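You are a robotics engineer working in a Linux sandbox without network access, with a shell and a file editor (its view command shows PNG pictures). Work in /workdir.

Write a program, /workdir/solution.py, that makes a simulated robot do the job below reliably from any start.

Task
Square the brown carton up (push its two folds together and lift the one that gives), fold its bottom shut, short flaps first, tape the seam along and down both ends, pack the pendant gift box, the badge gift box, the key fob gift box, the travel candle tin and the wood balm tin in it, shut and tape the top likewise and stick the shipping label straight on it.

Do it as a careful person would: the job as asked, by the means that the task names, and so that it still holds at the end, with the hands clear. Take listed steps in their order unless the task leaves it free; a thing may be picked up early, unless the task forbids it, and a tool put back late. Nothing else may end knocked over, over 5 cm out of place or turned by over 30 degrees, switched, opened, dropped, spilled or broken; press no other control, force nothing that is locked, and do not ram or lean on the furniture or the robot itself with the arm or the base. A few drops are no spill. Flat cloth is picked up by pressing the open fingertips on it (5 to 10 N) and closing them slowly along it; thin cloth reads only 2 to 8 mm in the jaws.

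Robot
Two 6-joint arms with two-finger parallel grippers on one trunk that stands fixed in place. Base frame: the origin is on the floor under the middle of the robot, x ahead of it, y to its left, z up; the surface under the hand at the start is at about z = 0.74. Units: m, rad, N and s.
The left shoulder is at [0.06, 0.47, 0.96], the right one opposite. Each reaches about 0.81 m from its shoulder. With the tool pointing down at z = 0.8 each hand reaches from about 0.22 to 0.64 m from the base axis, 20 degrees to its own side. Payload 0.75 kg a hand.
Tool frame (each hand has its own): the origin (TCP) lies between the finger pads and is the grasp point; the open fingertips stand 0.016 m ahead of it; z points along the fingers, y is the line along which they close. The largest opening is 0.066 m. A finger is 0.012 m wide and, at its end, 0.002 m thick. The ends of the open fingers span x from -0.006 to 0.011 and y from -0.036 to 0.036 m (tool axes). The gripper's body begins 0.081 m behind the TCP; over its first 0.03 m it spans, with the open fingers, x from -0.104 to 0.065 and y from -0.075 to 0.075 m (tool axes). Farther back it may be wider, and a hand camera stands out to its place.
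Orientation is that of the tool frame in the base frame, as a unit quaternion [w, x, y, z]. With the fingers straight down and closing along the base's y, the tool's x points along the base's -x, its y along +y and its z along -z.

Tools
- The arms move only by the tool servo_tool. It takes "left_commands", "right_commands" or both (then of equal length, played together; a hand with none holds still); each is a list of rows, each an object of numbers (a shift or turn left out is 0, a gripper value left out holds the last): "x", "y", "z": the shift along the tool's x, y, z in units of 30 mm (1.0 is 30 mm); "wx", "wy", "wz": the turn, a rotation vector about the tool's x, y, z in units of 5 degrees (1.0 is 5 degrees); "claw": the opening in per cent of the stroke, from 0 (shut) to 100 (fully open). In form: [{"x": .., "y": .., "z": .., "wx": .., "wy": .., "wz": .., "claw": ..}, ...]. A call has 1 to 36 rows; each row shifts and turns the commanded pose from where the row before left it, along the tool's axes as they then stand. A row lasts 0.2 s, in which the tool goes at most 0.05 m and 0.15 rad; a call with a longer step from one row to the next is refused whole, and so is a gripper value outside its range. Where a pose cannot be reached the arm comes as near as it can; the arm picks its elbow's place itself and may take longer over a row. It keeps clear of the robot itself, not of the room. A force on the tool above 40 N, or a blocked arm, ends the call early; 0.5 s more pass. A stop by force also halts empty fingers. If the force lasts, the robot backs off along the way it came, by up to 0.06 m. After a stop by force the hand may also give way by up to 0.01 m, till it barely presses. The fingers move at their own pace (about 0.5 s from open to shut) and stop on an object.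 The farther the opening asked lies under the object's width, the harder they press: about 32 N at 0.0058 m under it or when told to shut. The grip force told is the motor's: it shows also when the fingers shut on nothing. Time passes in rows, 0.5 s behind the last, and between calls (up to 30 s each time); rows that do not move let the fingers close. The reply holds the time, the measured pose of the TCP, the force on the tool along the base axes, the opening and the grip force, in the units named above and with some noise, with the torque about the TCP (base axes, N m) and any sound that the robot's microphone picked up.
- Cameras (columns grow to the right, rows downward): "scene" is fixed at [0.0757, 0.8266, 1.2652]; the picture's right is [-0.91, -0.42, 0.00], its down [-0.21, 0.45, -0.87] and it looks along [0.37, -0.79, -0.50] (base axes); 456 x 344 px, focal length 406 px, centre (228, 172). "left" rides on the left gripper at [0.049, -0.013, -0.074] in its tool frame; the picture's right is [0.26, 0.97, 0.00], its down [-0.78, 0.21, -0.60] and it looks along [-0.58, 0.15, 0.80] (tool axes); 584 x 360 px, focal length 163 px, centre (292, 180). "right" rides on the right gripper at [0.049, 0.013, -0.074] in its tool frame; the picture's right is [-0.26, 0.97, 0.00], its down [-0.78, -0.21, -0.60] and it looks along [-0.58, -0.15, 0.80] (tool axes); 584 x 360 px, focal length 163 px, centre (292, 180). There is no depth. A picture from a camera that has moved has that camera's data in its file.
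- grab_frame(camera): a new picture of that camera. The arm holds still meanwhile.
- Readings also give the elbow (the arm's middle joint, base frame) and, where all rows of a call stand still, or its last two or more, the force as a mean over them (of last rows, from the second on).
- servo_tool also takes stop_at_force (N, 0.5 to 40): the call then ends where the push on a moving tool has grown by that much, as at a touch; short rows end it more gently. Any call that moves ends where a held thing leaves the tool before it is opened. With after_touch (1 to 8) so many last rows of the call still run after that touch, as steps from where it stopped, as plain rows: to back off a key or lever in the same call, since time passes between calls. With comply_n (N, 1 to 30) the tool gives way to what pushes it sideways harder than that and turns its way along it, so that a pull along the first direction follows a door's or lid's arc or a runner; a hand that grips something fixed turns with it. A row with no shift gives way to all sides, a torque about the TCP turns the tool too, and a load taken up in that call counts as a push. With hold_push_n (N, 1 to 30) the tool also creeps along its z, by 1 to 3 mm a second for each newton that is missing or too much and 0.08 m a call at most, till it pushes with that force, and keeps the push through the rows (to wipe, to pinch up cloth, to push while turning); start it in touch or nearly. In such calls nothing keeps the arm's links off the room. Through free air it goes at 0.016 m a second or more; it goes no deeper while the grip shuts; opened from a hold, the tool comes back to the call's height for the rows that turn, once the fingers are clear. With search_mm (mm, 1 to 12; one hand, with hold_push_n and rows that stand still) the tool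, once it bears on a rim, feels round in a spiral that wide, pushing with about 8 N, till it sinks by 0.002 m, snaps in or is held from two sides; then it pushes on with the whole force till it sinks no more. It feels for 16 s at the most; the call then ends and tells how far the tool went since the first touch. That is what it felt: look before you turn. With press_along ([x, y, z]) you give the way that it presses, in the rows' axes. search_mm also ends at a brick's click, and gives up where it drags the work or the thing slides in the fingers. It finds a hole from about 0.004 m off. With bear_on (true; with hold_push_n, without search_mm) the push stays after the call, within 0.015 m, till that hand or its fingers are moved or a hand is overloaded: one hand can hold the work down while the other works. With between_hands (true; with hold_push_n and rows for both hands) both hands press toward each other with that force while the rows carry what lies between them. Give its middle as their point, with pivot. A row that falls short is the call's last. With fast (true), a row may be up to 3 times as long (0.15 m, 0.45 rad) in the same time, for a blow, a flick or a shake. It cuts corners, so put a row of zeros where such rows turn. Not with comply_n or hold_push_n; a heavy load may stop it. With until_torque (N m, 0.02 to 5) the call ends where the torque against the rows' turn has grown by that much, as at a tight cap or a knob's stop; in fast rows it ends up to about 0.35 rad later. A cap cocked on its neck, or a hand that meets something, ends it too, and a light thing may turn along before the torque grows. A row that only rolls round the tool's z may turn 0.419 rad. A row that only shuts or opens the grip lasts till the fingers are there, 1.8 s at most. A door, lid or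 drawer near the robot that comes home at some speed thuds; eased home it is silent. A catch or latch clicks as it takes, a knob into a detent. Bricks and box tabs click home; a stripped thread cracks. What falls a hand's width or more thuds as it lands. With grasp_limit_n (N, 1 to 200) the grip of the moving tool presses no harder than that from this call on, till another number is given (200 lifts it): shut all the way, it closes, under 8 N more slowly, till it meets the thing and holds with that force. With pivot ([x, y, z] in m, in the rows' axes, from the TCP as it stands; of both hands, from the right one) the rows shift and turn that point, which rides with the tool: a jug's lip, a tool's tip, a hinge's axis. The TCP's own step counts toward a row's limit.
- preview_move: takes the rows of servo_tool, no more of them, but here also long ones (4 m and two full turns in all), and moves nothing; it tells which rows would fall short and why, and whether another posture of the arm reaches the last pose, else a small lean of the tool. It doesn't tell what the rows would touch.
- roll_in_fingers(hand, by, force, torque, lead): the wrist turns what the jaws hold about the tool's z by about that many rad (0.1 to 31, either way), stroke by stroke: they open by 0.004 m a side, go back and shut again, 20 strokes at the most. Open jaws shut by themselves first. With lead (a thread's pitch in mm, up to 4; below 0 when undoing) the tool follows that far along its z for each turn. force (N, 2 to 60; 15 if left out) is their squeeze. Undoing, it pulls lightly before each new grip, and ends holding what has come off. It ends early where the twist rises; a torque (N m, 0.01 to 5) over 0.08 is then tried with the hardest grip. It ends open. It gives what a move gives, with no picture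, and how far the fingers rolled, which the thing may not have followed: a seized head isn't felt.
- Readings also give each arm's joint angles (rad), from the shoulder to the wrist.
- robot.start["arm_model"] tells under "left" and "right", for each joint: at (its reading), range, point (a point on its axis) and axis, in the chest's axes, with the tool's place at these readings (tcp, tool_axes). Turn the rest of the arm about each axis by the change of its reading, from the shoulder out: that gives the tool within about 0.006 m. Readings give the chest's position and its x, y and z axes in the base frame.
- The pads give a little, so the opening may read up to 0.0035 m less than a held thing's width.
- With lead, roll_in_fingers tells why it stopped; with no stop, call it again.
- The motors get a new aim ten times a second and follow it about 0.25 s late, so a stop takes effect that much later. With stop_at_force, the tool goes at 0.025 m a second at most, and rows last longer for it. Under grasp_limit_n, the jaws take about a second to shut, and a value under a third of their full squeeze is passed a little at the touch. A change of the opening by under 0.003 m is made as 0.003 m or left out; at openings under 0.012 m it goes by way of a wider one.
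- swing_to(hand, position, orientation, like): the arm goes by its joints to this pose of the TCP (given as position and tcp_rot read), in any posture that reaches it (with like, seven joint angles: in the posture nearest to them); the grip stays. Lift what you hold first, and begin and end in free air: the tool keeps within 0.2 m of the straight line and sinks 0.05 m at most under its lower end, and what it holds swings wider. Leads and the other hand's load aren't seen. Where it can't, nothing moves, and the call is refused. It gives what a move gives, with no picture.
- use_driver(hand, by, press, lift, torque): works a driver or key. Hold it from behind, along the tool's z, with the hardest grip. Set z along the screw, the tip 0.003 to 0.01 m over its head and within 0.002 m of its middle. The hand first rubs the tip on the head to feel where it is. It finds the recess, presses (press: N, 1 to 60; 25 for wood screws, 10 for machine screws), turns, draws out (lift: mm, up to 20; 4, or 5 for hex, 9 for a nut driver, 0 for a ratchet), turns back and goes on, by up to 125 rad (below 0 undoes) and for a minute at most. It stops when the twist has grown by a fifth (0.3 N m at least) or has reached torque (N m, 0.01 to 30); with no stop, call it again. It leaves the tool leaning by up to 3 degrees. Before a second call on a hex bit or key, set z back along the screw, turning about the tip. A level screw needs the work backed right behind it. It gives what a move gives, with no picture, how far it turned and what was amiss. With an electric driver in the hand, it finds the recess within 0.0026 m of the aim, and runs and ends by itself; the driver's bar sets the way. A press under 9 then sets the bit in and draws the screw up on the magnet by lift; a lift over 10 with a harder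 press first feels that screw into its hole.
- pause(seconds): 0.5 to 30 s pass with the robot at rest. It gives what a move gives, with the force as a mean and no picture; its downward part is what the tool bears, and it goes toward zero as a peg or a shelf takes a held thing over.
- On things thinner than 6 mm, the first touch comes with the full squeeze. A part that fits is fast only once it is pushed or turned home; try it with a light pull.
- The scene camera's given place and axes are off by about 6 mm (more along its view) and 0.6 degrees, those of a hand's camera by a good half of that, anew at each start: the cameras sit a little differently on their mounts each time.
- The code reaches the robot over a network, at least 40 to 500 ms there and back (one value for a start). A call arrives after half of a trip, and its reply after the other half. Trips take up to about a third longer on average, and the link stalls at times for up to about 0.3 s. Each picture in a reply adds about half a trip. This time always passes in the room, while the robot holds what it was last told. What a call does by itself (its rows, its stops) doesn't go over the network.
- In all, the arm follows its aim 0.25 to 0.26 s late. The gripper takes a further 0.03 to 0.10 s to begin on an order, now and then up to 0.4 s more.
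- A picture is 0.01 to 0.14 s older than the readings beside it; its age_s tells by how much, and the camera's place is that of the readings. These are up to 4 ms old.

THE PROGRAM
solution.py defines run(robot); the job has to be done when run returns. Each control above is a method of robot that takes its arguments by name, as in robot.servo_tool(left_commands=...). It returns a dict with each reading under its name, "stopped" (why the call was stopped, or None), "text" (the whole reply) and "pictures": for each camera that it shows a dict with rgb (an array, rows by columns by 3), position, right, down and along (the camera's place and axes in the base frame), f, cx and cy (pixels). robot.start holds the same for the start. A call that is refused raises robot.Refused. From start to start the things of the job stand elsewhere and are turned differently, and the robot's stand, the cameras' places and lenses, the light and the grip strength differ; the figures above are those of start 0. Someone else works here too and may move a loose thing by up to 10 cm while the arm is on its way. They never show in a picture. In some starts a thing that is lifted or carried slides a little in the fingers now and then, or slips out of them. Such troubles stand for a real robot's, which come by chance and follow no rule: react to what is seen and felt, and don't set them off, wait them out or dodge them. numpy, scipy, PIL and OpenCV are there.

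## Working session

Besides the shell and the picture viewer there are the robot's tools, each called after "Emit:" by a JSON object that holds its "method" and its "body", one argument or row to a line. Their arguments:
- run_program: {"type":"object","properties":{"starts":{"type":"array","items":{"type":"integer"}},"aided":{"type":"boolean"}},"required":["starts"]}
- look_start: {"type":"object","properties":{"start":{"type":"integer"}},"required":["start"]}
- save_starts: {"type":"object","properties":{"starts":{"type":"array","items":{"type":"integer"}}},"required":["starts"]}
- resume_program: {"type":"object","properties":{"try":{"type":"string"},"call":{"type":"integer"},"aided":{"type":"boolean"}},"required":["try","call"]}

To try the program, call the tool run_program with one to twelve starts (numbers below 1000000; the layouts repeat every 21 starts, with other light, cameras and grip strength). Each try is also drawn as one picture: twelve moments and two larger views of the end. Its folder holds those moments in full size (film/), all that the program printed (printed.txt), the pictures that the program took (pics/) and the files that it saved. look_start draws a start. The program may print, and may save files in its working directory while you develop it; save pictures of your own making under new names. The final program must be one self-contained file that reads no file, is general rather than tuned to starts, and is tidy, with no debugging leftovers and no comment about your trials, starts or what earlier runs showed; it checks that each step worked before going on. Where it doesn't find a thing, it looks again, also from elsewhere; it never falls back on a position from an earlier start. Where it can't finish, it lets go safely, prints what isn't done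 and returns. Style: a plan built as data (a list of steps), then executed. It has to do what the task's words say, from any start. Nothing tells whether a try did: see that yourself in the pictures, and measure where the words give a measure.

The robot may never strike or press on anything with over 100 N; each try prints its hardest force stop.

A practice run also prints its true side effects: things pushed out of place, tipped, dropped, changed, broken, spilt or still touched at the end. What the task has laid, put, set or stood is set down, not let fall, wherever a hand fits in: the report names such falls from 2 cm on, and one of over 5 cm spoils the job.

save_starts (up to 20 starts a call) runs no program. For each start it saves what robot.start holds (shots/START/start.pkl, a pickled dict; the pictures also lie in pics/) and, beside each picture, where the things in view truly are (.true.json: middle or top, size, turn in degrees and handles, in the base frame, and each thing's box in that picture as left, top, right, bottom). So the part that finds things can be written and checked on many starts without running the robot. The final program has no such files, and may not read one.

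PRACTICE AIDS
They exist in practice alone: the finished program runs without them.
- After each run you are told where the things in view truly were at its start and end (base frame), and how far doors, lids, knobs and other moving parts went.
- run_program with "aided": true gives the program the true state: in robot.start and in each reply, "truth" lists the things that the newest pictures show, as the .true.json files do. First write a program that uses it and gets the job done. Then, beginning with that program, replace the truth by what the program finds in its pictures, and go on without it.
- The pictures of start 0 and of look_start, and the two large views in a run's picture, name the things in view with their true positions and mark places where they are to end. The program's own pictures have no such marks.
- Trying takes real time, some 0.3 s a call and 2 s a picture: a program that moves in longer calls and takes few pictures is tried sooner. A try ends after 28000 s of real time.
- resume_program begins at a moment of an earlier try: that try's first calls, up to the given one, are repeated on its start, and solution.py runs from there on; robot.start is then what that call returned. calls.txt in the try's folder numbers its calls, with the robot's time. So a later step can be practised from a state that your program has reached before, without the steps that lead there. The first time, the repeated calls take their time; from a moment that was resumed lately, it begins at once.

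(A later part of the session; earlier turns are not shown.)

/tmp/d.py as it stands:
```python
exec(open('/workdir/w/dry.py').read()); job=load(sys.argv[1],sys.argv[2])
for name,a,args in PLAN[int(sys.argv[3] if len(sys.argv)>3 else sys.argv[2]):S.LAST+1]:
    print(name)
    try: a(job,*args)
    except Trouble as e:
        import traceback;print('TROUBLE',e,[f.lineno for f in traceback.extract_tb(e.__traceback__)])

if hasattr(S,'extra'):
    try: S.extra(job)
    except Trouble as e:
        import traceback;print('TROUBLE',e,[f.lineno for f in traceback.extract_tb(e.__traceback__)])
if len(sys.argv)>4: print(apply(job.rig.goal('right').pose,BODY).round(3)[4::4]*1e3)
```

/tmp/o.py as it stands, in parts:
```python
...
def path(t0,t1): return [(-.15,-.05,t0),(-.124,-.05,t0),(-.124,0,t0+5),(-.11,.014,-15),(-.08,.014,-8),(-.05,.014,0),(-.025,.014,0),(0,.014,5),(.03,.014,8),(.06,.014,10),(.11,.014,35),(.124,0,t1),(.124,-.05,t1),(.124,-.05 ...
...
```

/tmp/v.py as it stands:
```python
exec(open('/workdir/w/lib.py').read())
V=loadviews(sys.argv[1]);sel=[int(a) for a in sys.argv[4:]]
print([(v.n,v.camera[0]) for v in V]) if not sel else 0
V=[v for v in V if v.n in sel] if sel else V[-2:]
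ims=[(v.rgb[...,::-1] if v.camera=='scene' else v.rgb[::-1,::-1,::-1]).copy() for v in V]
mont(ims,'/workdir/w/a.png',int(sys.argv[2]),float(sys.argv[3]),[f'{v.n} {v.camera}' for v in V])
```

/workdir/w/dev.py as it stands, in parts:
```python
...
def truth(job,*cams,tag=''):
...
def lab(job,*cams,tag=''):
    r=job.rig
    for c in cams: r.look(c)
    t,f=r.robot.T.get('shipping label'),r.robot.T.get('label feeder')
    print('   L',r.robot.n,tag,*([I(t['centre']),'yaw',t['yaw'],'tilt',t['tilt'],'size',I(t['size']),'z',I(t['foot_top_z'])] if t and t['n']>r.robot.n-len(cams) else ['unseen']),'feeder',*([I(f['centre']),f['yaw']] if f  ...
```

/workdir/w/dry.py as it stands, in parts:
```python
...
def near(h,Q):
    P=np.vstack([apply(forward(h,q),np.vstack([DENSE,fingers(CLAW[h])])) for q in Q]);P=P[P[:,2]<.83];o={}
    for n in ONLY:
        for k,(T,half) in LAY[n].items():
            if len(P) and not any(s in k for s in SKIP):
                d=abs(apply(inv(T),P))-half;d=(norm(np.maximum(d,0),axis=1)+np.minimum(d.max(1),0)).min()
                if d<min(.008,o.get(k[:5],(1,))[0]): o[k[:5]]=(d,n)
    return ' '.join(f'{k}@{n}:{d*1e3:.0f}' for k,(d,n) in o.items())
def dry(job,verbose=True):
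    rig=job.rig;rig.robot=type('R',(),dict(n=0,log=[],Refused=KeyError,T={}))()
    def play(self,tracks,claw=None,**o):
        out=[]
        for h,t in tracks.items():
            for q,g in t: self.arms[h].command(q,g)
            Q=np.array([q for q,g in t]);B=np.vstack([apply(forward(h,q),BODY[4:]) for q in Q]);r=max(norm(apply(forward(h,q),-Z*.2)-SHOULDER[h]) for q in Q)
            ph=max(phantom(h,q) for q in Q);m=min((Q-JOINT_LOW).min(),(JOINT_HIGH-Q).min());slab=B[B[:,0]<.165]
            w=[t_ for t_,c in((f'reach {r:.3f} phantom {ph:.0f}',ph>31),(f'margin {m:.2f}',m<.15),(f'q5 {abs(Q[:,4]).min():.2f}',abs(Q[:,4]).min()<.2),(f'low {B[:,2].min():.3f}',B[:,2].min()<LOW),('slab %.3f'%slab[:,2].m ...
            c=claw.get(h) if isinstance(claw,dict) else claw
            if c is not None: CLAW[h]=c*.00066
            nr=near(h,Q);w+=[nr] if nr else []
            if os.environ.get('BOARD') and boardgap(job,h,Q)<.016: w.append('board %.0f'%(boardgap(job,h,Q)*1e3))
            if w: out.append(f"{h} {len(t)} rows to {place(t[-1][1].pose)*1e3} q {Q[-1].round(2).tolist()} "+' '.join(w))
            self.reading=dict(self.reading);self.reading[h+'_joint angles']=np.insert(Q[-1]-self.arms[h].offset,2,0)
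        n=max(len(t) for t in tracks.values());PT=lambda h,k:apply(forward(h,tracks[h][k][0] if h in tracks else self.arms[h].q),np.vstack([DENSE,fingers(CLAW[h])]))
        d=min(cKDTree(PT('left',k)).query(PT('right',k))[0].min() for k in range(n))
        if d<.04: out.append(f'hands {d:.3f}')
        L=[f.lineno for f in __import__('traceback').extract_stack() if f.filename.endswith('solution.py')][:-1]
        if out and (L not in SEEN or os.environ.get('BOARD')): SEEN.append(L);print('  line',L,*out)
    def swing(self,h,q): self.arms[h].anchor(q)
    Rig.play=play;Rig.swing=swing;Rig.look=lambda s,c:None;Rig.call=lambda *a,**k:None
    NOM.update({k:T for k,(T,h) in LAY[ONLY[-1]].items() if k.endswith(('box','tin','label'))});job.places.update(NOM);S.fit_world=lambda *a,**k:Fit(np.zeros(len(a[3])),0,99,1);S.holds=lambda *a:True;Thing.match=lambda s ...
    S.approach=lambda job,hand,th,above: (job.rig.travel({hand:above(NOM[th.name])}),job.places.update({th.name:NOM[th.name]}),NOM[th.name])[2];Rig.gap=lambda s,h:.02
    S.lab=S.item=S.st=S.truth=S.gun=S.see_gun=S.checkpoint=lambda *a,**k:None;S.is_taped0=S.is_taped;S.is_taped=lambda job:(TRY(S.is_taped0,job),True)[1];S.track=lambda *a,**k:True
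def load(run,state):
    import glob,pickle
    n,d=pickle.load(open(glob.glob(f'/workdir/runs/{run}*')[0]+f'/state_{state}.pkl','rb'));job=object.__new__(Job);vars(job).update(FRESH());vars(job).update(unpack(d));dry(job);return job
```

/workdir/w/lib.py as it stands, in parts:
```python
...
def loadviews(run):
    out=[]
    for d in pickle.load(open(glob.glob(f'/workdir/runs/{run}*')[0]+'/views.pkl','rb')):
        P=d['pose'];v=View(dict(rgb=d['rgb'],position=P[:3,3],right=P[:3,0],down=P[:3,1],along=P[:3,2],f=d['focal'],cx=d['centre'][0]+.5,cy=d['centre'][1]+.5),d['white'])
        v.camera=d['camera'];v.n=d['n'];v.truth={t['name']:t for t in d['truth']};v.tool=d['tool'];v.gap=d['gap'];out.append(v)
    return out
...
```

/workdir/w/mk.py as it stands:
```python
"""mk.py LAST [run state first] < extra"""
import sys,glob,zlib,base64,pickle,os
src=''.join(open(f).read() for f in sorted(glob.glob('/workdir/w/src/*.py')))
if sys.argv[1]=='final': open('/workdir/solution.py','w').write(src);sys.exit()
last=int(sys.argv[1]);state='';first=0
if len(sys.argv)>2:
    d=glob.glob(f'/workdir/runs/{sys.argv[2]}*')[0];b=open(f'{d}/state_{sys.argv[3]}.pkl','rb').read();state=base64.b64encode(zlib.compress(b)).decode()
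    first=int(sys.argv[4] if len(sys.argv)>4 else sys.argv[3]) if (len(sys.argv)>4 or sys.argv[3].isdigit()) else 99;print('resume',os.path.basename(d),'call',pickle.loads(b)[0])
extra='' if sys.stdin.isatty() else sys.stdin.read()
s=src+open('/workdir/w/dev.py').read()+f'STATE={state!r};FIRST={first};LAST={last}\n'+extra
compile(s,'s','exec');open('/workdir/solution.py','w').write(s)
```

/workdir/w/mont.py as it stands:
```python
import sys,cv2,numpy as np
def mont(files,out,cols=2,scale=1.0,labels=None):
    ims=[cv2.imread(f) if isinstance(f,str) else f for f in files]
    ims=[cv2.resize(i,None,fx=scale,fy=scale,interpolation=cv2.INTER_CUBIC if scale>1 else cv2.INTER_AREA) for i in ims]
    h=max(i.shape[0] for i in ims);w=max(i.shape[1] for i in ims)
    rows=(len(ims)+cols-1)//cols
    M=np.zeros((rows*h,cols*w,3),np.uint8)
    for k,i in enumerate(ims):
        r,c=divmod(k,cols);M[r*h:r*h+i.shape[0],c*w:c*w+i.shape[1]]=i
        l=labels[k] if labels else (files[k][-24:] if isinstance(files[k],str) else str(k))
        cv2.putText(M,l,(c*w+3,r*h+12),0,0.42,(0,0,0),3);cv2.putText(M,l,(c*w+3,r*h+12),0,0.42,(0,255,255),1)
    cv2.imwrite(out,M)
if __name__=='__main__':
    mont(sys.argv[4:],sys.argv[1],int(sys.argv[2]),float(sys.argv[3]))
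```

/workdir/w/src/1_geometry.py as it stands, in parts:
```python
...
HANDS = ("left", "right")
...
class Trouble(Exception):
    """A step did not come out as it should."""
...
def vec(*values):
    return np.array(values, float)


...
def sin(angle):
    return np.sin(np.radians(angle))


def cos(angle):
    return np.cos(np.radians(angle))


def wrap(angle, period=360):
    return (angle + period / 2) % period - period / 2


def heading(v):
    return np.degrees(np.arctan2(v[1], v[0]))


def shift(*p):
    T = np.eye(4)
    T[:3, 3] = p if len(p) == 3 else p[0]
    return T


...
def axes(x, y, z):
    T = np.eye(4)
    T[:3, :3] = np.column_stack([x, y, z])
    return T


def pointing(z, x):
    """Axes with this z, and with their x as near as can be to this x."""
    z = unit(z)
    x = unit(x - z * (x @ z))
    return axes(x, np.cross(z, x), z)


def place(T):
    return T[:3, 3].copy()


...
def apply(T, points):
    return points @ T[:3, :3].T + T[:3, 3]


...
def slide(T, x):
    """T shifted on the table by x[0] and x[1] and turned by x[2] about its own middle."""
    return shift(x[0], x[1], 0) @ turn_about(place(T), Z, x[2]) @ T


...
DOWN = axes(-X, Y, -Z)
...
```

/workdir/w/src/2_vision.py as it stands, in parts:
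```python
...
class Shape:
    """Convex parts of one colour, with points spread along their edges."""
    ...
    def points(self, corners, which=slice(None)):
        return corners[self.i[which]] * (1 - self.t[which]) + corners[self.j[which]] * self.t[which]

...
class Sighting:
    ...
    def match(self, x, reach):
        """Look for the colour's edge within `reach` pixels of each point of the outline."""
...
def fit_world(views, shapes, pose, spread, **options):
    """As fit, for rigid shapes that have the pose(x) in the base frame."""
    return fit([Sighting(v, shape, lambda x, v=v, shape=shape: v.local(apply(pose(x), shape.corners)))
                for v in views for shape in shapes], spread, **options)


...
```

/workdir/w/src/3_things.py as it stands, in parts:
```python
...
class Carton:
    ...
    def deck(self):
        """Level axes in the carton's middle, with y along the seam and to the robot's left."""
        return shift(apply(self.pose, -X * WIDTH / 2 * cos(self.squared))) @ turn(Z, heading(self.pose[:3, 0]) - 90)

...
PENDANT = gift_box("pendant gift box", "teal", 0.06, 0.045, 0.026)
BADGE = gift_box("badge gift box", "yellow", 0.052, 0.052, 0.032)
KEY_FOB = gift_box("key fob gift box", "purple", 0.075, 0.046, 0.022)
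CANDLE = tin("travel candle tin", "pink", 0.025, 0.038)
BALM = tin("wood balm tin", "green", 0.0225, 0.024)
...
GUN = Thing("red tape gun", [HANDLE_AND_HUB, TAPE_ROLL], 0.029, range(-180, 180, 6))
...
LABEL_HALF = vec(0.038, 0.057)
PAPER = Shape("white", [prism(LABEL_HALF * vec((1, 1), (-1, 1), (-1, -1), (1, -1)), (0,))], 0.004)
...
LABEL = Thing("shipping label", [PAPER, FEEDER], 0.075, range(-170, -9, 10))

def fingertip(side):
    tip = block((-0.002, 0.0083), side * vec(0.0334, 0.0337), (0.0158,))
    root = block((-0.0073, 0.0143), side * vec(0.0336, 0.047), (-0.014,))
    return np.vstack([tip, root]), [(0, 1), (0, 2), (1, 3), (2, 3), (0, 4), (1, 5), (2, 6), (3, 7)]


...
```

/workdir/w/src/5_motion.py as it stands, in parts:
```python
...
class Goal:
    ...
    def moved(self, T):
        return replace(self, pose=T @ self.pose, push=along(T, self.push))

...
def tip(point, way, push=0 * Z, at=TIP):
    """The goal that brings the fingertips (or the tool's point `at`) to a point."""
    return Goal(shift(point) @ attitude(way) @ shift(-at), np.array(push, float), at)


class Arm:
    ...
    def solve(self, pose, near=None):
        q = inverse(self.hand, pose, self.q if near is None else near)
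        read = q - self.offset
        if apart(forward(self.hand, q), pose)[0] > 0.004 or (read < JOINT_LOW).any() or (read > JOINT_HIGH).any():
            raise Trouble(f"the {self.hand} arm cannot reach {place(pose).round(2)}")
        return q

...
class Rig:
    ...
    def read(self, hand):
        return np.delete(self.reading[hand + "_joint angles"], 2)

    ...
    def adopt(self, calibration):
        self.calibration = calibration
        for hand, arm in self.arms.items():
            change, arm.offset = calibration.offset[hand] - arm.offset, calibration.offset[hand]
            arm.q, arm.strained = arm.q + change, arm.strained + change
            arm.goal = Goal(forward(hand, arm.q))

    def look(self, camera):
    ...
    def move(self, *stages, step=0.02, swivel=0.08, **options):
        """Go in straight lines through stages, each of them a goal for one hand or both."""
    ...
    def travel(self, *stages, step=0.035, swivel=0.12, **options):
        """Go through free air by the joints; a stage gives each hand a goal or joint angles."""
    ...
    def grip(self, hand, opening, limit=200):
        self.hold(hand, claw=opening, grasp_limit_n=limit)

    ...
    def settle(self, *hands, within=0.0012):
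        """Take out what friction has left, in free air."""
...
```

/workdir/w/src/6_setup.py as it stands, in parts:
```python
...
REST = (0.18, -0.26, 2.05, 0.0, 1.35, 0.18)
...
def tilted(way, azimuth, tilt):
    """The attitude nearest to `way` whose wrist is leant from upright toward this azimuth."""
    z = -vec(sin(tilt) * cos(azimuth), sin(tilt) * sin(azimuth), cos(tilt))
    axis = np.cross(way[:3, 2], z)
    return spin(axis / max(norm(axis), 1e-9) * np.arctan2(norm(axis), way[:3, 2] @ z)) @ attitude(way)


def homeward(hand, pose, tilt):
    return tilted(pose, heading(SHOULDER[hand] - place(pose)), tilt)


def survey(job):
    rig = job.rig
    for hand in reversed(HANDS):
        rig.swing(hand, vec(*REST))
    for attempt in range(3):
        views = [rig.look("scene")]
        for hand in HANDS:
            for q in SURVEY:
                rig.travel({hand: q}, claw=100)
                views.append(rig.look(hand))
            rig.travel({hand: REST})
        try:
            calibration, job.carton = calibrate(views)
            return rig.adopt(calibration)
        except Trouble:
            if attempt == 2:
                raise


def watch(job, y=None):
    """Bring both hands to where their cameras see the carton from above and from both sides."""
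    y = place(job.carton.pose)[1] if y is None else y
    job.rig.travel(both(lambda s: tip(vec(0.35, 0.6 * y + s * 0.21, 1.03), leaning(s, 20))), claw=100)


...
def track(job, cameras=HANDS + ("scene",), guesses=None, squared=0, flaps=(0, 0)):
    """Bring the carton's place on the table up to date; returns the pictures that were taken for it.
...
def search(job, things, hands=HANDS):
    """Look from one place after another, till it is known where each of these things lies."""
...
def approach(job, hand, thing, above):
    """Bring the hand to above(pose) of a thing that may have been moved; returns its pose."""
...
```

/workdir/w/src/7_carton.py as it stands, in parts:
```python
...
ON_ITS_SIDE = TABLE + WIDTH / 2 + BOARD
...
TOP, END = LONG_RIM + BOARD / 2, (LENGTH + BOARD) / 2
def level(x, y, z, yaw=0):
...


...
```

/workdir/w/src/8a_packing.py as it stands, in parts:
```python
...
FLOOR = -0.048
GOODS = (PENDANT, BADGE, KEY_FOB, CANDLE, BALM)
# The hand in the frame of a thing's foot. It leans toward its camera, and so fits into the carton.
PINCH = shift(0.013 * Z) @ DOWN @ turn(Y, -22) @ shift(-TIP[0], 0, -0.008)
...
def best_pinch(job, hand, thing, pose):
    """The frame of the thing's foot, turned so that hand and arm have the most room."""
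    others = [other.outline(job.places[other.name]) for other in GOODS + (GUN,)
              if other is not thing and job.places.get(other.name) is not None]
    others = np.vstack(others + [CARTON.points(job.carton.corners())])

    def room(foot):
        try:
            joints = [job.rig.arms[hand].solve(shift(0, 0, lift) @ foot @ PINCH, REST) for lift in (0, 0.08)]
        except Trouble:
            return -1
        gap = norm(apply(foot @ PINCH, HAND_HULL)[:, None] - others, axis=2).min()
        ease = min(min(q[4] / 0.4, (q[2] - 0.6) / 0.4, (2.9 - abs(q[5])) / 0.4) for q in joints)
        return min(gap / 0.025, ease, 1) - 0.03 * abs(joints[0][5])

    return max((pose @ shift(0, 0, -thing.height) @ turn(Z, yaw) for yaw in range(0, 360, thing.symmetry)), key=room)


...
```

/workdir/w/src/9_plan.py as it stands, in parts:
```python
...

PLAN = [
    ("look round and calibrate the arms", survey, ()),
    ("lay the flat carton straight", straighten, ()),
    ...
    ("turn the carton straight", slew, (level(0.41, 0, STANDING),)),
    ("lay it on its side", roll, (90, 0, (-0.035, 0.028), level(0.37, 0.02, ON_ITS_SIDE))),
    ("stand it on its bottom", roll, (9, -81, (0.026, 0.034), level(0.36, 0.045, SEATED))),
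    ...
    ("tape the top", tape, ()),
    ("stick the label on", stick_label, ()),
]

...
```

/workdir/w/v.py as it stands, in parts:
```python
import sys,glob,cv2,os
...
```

View /workdir/w/a.png

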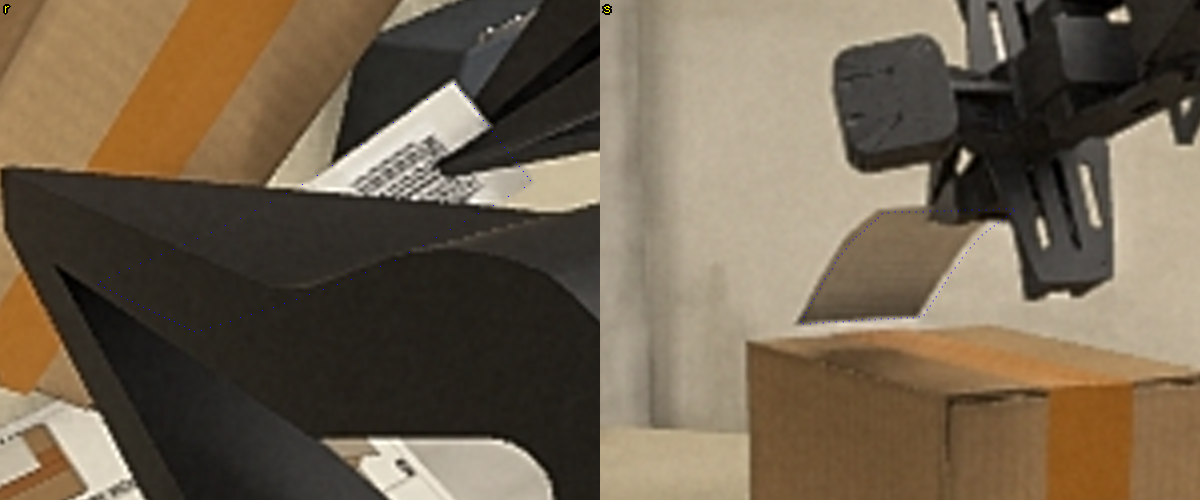

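```bash
cd /workdir; cat > w/src/8b_label.py <<'E'


# ---------------------------------------------------------------- the label

NIP, NIP_TILT = vec(0, -0.041, 0), 25
# How far the fingertips are ahead of their place at the flat label, and above it, while it peels off or rolls on.
PEEL = [(0.001, 0.008), (0.002, 0.02), (0.007, 0.035), (0.013, 0.048), (0.019, 0.058), (0.019, 0.075)]
# The label as it hangs from the fingertips, in level axes.
DROOP = [(-0.0145, 0.007), (0.02, -0.009), (0.036, -0.02), (0.079, -0.057)]
HANGING = Shape("white", [(np.array([(x, y, z) for y, z in pair for x in (-LABEL_HALF[0], LABEL_HALF[0])]),
                           [(0, 1), (0, 2), (1, 3), (2, 3)]) for pair in zip(DROOP, DROOP[1:])], 0.004)


def nipping(label, ahead=0, above=0):
    """The stage with one left finger under the label's free end and the other on it."""
    return {"left": tip(NIP + vec(0, ahead, above), pointing(vec(0, cos(NIP_TILT), -sin(NIP_TILT)), X)).moved(label)}


def pressing(label, x, y, above=0, force=0):
    """The stage with the right fingertips on a point of the label, or over it."""
    return {"right": tip(apply(label, vec(x, y, above)), tilted(label @ axes(-Y, -X, -Z), -90, 32), -Z * force)}


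def take_label(job):
    """Take the label by the end that stands out from the feeder, and peel it off."""
    rig = job.rig
    label = approach(job, "left", LABEL,
                     lambda pose: tip(apply(pose, vec(0, -0.05, 0.08)), homeward("left", shift(place(pose)) @ DOWN, 30)))
    rig.travel({"left": REST})
    rig.swing("left", rig.arms["left"].solve(nipping(label, -0.03, 0.13)["left"].pose, -vec(*REST)))
    rig.move(nipping(label, -0.04, 0.06))
    share, label = LABEL.match(rig.look("left"), label); print("   feeder %.2f" % share, end="")
    if share < 0.6:
        raise Trouble("the label is not where it is expected")
    rig.move(nipping(label, -0.035), claw=45)
    rig.settle("left")
    rig.move(nipping(label), nipping(label, 0.001, 0.005), step=0.008)
    rig.settle("left")
    rig.grip("left", 0, limit=15)
    rig.move(*[nipping(label, *point) for point in PEEL], step=0.005)
    rig.move(nipping(label, 0, 0.14))


def aim_label(job, label):
    """Bring the hanging label over its place; returns the frame that the fingers have to go by for that."""
    rig, aim, hover = job.rig, label, label @ shift(NIP + vec(0, *PEEL[-1]))
    rig.travel(nipping(label, 0, 0.14))
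    rig.travel(pressing(label, 0, 0.1, 0.07), claw=100)
    for _ in range(4):
        rig.move(nipping(aim, *PEEL[-1]))
        rig.settle("left")
        result = fit_world([rig.look("right")], [HANGING], lambda x: shift(x[3] * Z) @ slide(hover, x), (0.012, 0.012, 8, 0.004))
        print("   hanging", result.x * vec(1e3, 1e3, 1, 1e3), "%.2f" % result.share)
        if result.share < 0.55:
            raise Trouble("the label is not in the hand")
        if norm(result.x[:2]) < 0.003 and abs(result.x[2]) < 1:
            break
        aim = hover @ inv(slide(hover, result.x)) @ aim
    return aim


def see_label(job, expected):
    """Where the label lies on the carton."""
    job.rig.move(pressing(expected, 0, 0.07, 0.08), claw=100)
    result = fit_world([job.rig.look("right")], [PAPER], lambda x: slide(expected, x), (0.012, 0.012, 6))
    print("   lying", result.x * vec(1e3, 1e3, 1), "%.2f" % result.share)
    if result.share < 0.6:
        raise Trouble("the label does not lie flat on the carton")
    return slide(expected, result.x)


def press(job, label, points):
    job.rig.move(pressing(label, *points[0], 0.02), claw=0)
    job.rig.move(*[pressing(label, *point, above, force) for point in points
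                   for above, force in ((0.005, 0), (0, 0), (0, 8), (0, 8), (0, 0), (0.005, 0))], step=0.012)


def lay_label(job, berth):
    """Roll the label on from its far end, and hold it down while the finger under it slides out."""
    rig = job.rig
    take_label(job)
    track(job, ("right", "scene"))
    label = job.carton.deck() @ berth
    aim = aim_label(job, label)
    rig.move(*[nipping(aim, *point) for point in reversed(PEEL)], step=0.004)
    press(job, label, [(0, 0.045), (0, 0.025)])
    rig.move(pressing(label, 0, 0.005, 0.005), pressing(label, 0, 0.005), pressing(label, 0, 0.005, 0, 8), step=0.008)
    rig.move(nipping(aim, 0.003, 0.012), claw=20)
    rig.move(nipping(aim, -0.035, 0.012), step=0.003)
    rig.move(nipping(aim, -0.06, 0.15))
    rig.move(pressing(label, 0, 0.005), pressing(label, 0, 0.005, 0.02), step=0.008)
    rig.swing("left", vec(*REST))


def press_label(job, berth):
    """Press the label down all over, from the middle outward."""
    label = see_label(job, job.carton.deck() @ berth)
    columns = zip((0.0095, -0.0095, -0.0285, 0.0285), (1, -1, 1, -1))
    press(job, label, [(x, way * y) for x, way in columns for y in np.linspace(0.0475, -0.0475, 6)])
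    job.rig.move(pressing(label, 0, 0, 0.08))
    watch(job)
    track(job)
    on_top = inv(job.carton.deck()) @ see_label(job, job.carton.deck() @ berth); lab(job, "right")
    job.rig.travel(dict.fromkeys(HANDS, REST))
    if abs(wrap(heading(on_top[:3, 0]), 180)) > 5 or (abs(apply(on_top, PAPER.corners)) > (0.082, END, 1)).any():
        raise Trouble("the label does not lie straight on the top")
E
python3 - <<'E'
import sys;sys.path.insert(0,'/workdir/w');from rep import *
rep('9_','''    ("stick the label on", stick_label, ()),
''','''    ("lay the label on", lay_label, (LABEL_PLACE,)),
    ("press the label down", press_label, (LABEL_PLACE,)),
''','''PLAN = [
''','''LABEL_PLACE = level(0.031, 0, TOP, 180)
PLAN = [
''')
rep('dry.py',"S.track=lambda *a,**k:True","S.track=lambda *a,**k:[]")
rep('6_','''            return rig.adopt(calibration)
''','''            rig.adopt(calibration)
            return search(job, THINGS)
''')
rep('3_','''

def fingertip(side):''','''THINGS = (PENDANT, BADGE, KEY_FOB, CANDLE, BALM, GUN, LABEL)


def fingertip(side):''')
rep('8a','GOODS = (PENDANT, BADGE, KEY_FOB, CANDLE, BALM)\n','','for other in GOODS + (GUN,)','for other in THINGS')
E
python3 w/mk.py 20 084 19 </dev/null; for n in 2 4; do ONLY=$n SKIP="box tin shipp" BOARD= python3 /tmp/d.py 084 19; done; python3 w/mk.py 20 082 6 7 </dev/null; for n in 0 1 2 3 4; do echo "== $n";ONLY=$n SKIP="box tin" python3 /tmp/d.py 084 7 2>&1 | grep -v "hands\|phantom\|^ *[a-z]* \[\|^   " | grep -B1 "line\|TROU" | cut -c1-200; done
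```

```text
resume 084_start4 call 574
lay the label on
   feeder 1.00   hanging [0. 0. 0. 0.] 1.00
  line [1546] hands 0.040
  line [1547] hands 0.038
press the label down
   lying [0. 0. 0.] 1.00
   lying [0. 0. 0.] 1.00
lay the label on
   feeder 1.00   hanging [0. 0. 0. 0.] 1.00
  line [1546] hands 0.040
  line [1547] hands 0.038
press the label down
   lying [0. 0. 0.] 1.00
   lying [0. 0. 0.] 1.00
resume 082_start4 call 102
== 0
tape the top
f9 f9 f9 f9 f9   line [1376, 1342, 1255] right 2 rows to [229.5 120.8 921. ] q [1.6, 0.88, 1.12, -1.39, 1.25, 0.81] slab 0.866
f9   line [1376, 1342, 1269] right 2 rows to [229.5 120.8 921. ] q [1.6, 0.88, 1.12, -1.39, 1.25, 0.81] slab 0.866
== 1
tape the top
f9 f9 f9 f9 f9   line [1376, 1342, 1255] right 2 rows to [229.5 120.8 921. ] q [1.6, 0.88, 1.12, -1.39, 1.25, 0.81] slab 0.866
f9   line [1376, 1342, 1269] right 2 rows to [229.5 120.8 921. ] q [1.6, 0.88, 1.12, -1.39, 1.25, 0.81] slab 0.866
== 2
tape the top
f9 f9 f9 f9 f9   line [1376, 1342, 1255] right 2 rows to [229.5 120.8 921. ] q [1.6, 0.88, 1.12, -1.39, 1.25, 0.81] slab 0.866
f9   line [1376, 1342, 1269] right 2 rows to [229.5 120.8 921. ] q [1.6, 0.88, 1.12, -1.39, 1.25, 0.81] slab 0.866
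== 3
tape the top
f9 f9 f9 f9 f9   line [1376, 1342, 1255] right 2 rows to [229.5 120.8 921. ] q [1.6, 0.88, 1.12, -1.39, 1.25, 0.81] slab 0.866
f9   line [1376, 1342, 1269] right 2 rows to [229.5 120.8 921. ] q [1.6, 0.88, 1.12, -1.39, 1.25, 0.81] slab 0.866
== 4
tape the top
f9 f9 f9 f9 f9   line [1376, 1342, 1255] right 2 rows to [229.5 120.8 921. ] q [1.6, 0.88, 1.12, -1.39, 1.25, 0.81] slab 0.866
f9   line [1376, 1342, 1269] right 2 rows to [229.5 120.8 921. ] q [1.6, 0.88, 1.12, -1.39, 1.25, 0.81] slab 0.866
```

```bash
cd /workdir; sed -i 's/d<min(.008,/d<min(float(os.environ.get("NEAR",.008)),/' w/dry.py; python3 w/mk.py 9 084 7 </dev/null; NEAR=.03 SKIP="" python3 /tmp/d.py 084 7 | cut -c1-230; python3 - <<'E'
exec(open('/workdir/w/lib.py').read())
for v in loadviews('084'):
    if 228<v.n<280: print(v.n,v.camera[0],v.truth.get('label feeder',{}).get('centre'),end='; ')
E
python3 -c "
from PIL import Image
a=Image.open('/workdir/runs/084_start4/film/05_390s.png');print(a.size);a.resize((a.width*2,a.height*2)).save('/workdir/w/a.png')"
```

```text
resume 084_start4 call 230
turn the carton straight
lay it on its side
  line [1048] left 7 rows to [438.  142.  900.5] q [0.33, 0.61, 1.89, 1.75, 1.25, 0.64] shipp@4:26 right 7 rows to [ 438.  -142.   900.5] q [0.33, 0.61, 1.89, 1.75, 1.25, 0.64] gun@0:22 gun r@0:4
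  line [1050] left 5 rows to [438.  128.  900.5] q [0.36, 0.62, 1.87, 1.77, 1.23, 0.65] shipp@4:27 right 5 rows to [ 438.  -128.   900.5] q [0.36, 0.62, 1.87, 1.77, 1.23, 0.65] gun@0:22 gun r@0:4
  line [1051] right 27 rows to [ 338.  -107.8  933. ] q [0.53, 0.46, 2.21, 2.05, 1.34, -1.16] gun r@0:17
  line [1052] left 7 rows to [338.  147.8 858.5] q [0.41, 0.7, 2.23, 1.98, 1.48, -1.37] key f@0:25 penda@1:24
  line [1053] left 4 rows to [338.  147.8 844.5] q [0.41, 0.75, 2.21, 1.98, 1.5, -1.4] penda@1:19 key f@0:17 right 4 rows to [ 338.  -107.8  844.5] q [0.53, 0.76, 2.14, 2.09, 1.45, -1.36] gun@0:29 gun r@0:26
  line [1054] left 13 rows to [338.  161.8 846.5] q [0.37, 0.74, 2.23, 1.94, 1.51, -1.41] penda@1:6 key f@0:7 right 13 rows to [ 338.  -121.7  846.5] q [0.49, 0.75, 2.17, 2.05, 1.47, -1.37] gun r@0:27
  line [1055] left 7 rows to [338.  192.8 956.5] q [0.27, 0.33, 2.35, 1.81, 1.45, -1.12] penda@1:12 key f@0:16
stand it on its bottom
229 r None; 236 l None; 237 r None; 238 s None; 250 l None; 251 r None; 252 s None; 265 l None; 266 r None; 267 s None; 276 l None; 277 r None; 278 s None; (640, 400)
```

View /workdir/w/a.png

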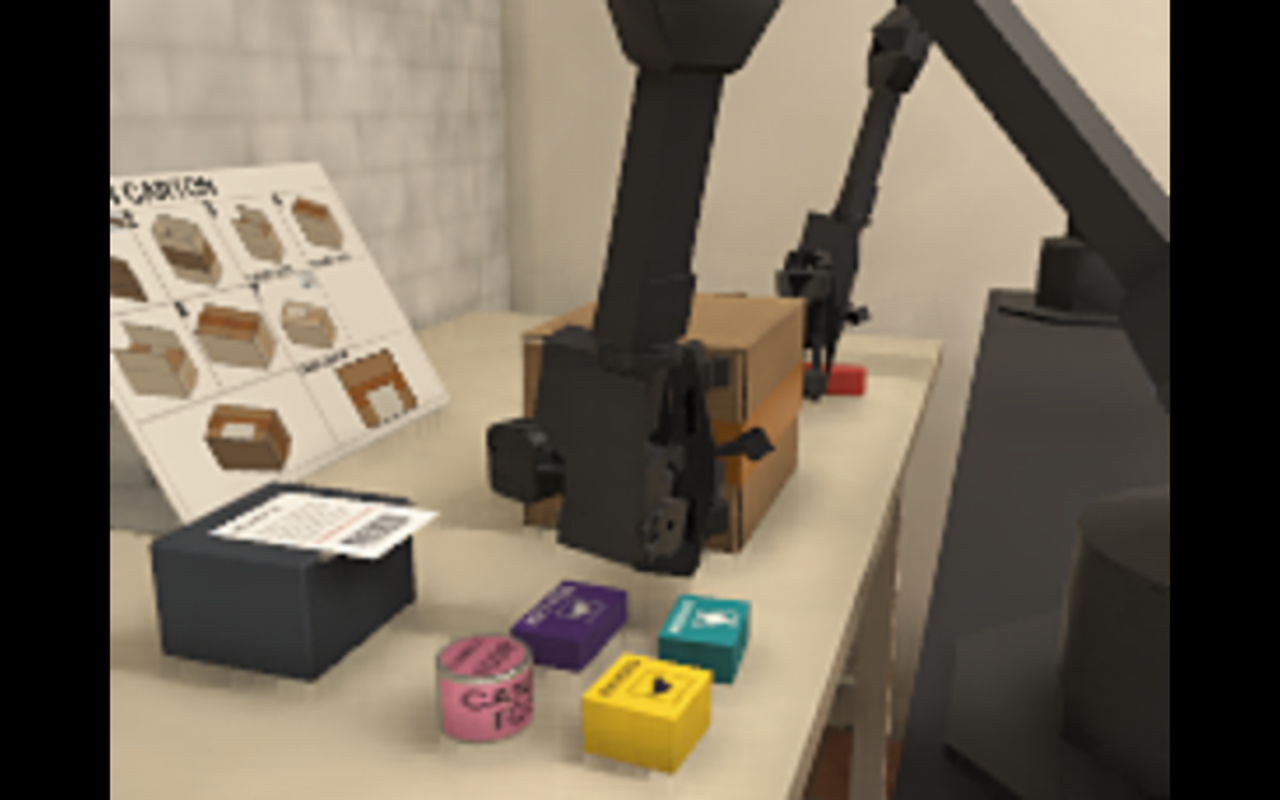

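```bash
cd /workdir; NEAR=.03 SKIP="" python3 /tmp/d.py 084 9 | cut -c1-250; python3 - <<'E'
import json,glob
for n in range(5):
    T={t['name']:t for f in glob.glob(f'/workdir/shots/{n}/pics/*.true.json') for t in json.load(open(f))['things']}
    print(n,[(k[:7],[round(c*1e3) for c in t['centre'][:2]],t['yaw']) for k,t in T.items() if k=='brown carton' or 'carton' not in k and 'feeder' not in k])
E
```

```text
stand it on its bottom
  line [1048] left 7 rows to [405.2 162.3 847.6] q [0.31, 0.78, 2.0, 1.88, 1.46, -1.08] key f@1:6 shipp@4:1 feede@4:-4 penda@2:19 right 7 rows to [ 404.  -121.4  847.6] q [0.41, 0.8, 1.96, 1.98, 1.41, -1.06] gun@0:29 gun r@2:12 gun h@0:15
  line [1050] left 5 rows to [405.2 148.3 847.6] q [0.34, 0.79, 1.99, 1.91, 1.44, -1.07] key f@1:6 shipp@4:3 feede@4:-4 penda@2:23 right 5 rows to [ 404.  -107.4  847.6] q [0.45, 0.81, 1.93, 2.01, 1.39, -1.05] gun@0:29 gun r@2:12 gun h@0:17
  line [1051] left 30 rows to [331.3 172.1 941.4] q [0.35, 0.29, 2.33, 1.78, 1.28, -2.46] key f@1:21 shipp@3:11 feede@4:10 right 30 rows to [331.3 -82.1 941.4] q [0.6, 0.37, 2.17, 1.98, 1.12, -2.42] gun r@2:27
  line [1052] left 9 rows to [331.3 172.1 841.1] q [0.35, 0.64, 2.28, 1.85, 1.35, -2.77] penda@1:25 key f@0:26
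  line [1053] left 4 rows to [331.3 172.1 827.1] q [0.35, 0.69, 2.26, 1.86, 1.36, -2.8] penda@1:12 key f@0:12
  line [1054] left 14 rows to [331.3 186.1 829.1] q [0.3, 0.68, 2.28, 1.82, 1.37, -2.81] penda@2:11 key f@0:13
  line [1055] left 7 rows to [331.3 217.1 939.1] q [0.2, 0.27, 2.37, 1.65, 1.35, -2.48] penda@2:20 key f@0:23
0 [('brown c', [369, 123], -97.0), ('pendant', [305, 301], -88.0), ('badge g', [337, 390], -115.0), ('key fob', [374, 298], -90.0), ('travel ', [453, 420], -74.0), ('wood ba', [322, -409], -76.0), ('shippin', [559, 384], -76.0)]
1 [('brown c', [396, 104], -77.0), ('pendant', [313, 293], -87.0), ('badge g', [294, 399], -114.0), ('key fob', [428, 289], -84.0), ('travel ', [387, 386], -90.0), ('wood ba', [414, -441], -93.0), ('shippin', [516, 389], -98.0)]
2 [('brown c', [480, 103], -115.0), ('pendant', [355, 309], -100.0), ('badge g', [441, 414], -115.0), ('key fob', [484, 300], -106.0), ('travel ', [577, 385], -77.0), ('wood ba', [595, -412], -123.0), ('shippin', [675, 254], -87.0)]
3 [('brown c', [391, 121], -74.0), ('pendant', [346, 309], -72.0), ('badge g', [292, 403], -103.0), ('key fob', [441, 336], -98.0), ('travel ', [418, 423], -100.0), ('wood ba', [551, -400], -93.0), ('shippin', [555, 340], -60.0)]
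4 [('brown c', [425, 105], -90.0), ('pendant', [310, 295], -86.0), ('badge g', [315, 390], -96.0), ('key fob', [395, 300], -93.0), ('travel ', [405, 400], -90.0), ('wood ba', [435, -390], -90.0), ('shippin', [540, 340], -90.0)]
```

```bash
cd /workdir; sed -i "s/os.environ.get('BOARD')): SEEN/os.environ.get('BOARD') or os.environ.get('ALL')): SEEN/" w/dry.py; python3 - <<'E'
import sys;sys.path.insert(0,'/workdir/w');from rep import *
rep('9_','level(0.37, 0.02, ON_ITS_SIDE)','level(0.345, 0.02, ON_ITS_SIDE)')
E
python3 w/mk.py 9 084 7 </dev/null; ALL=1 NEAR=.012 python3 /tmp/d.py 084 8 | sed 's/ q \[[^]]*\]//g' | cut -c1-200; python3 /tmp/v.py 084 3 .75 302 327 354 380 412 358
```

```text
resume 084_start4 call 230
lay it on its side
  line [1048] right 7 rows to [ 441.6 -147.2  900.5] gun r@0:4
  line [1050] right 5 rows to [ 441.  -133.3  900.5] gun r@0:4
  line [1054] left 13 rows to [313.  161.8 846.5] penda@1:5
stand it on its bottom
  line [1048] left 7 rows to [378.6 162.1 847.6] key f@0:6 shipp@4:5
  line [1050] left 5 rows to [378.6 148.1 847.6] key f@0:8 shipp@4:5
  line [1053] left 4 rows to [331.3 172.1 827.1] penda@1:12
  line [1054] left 14 rows to [331.3 186.1 829.1] penda@2:11
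```

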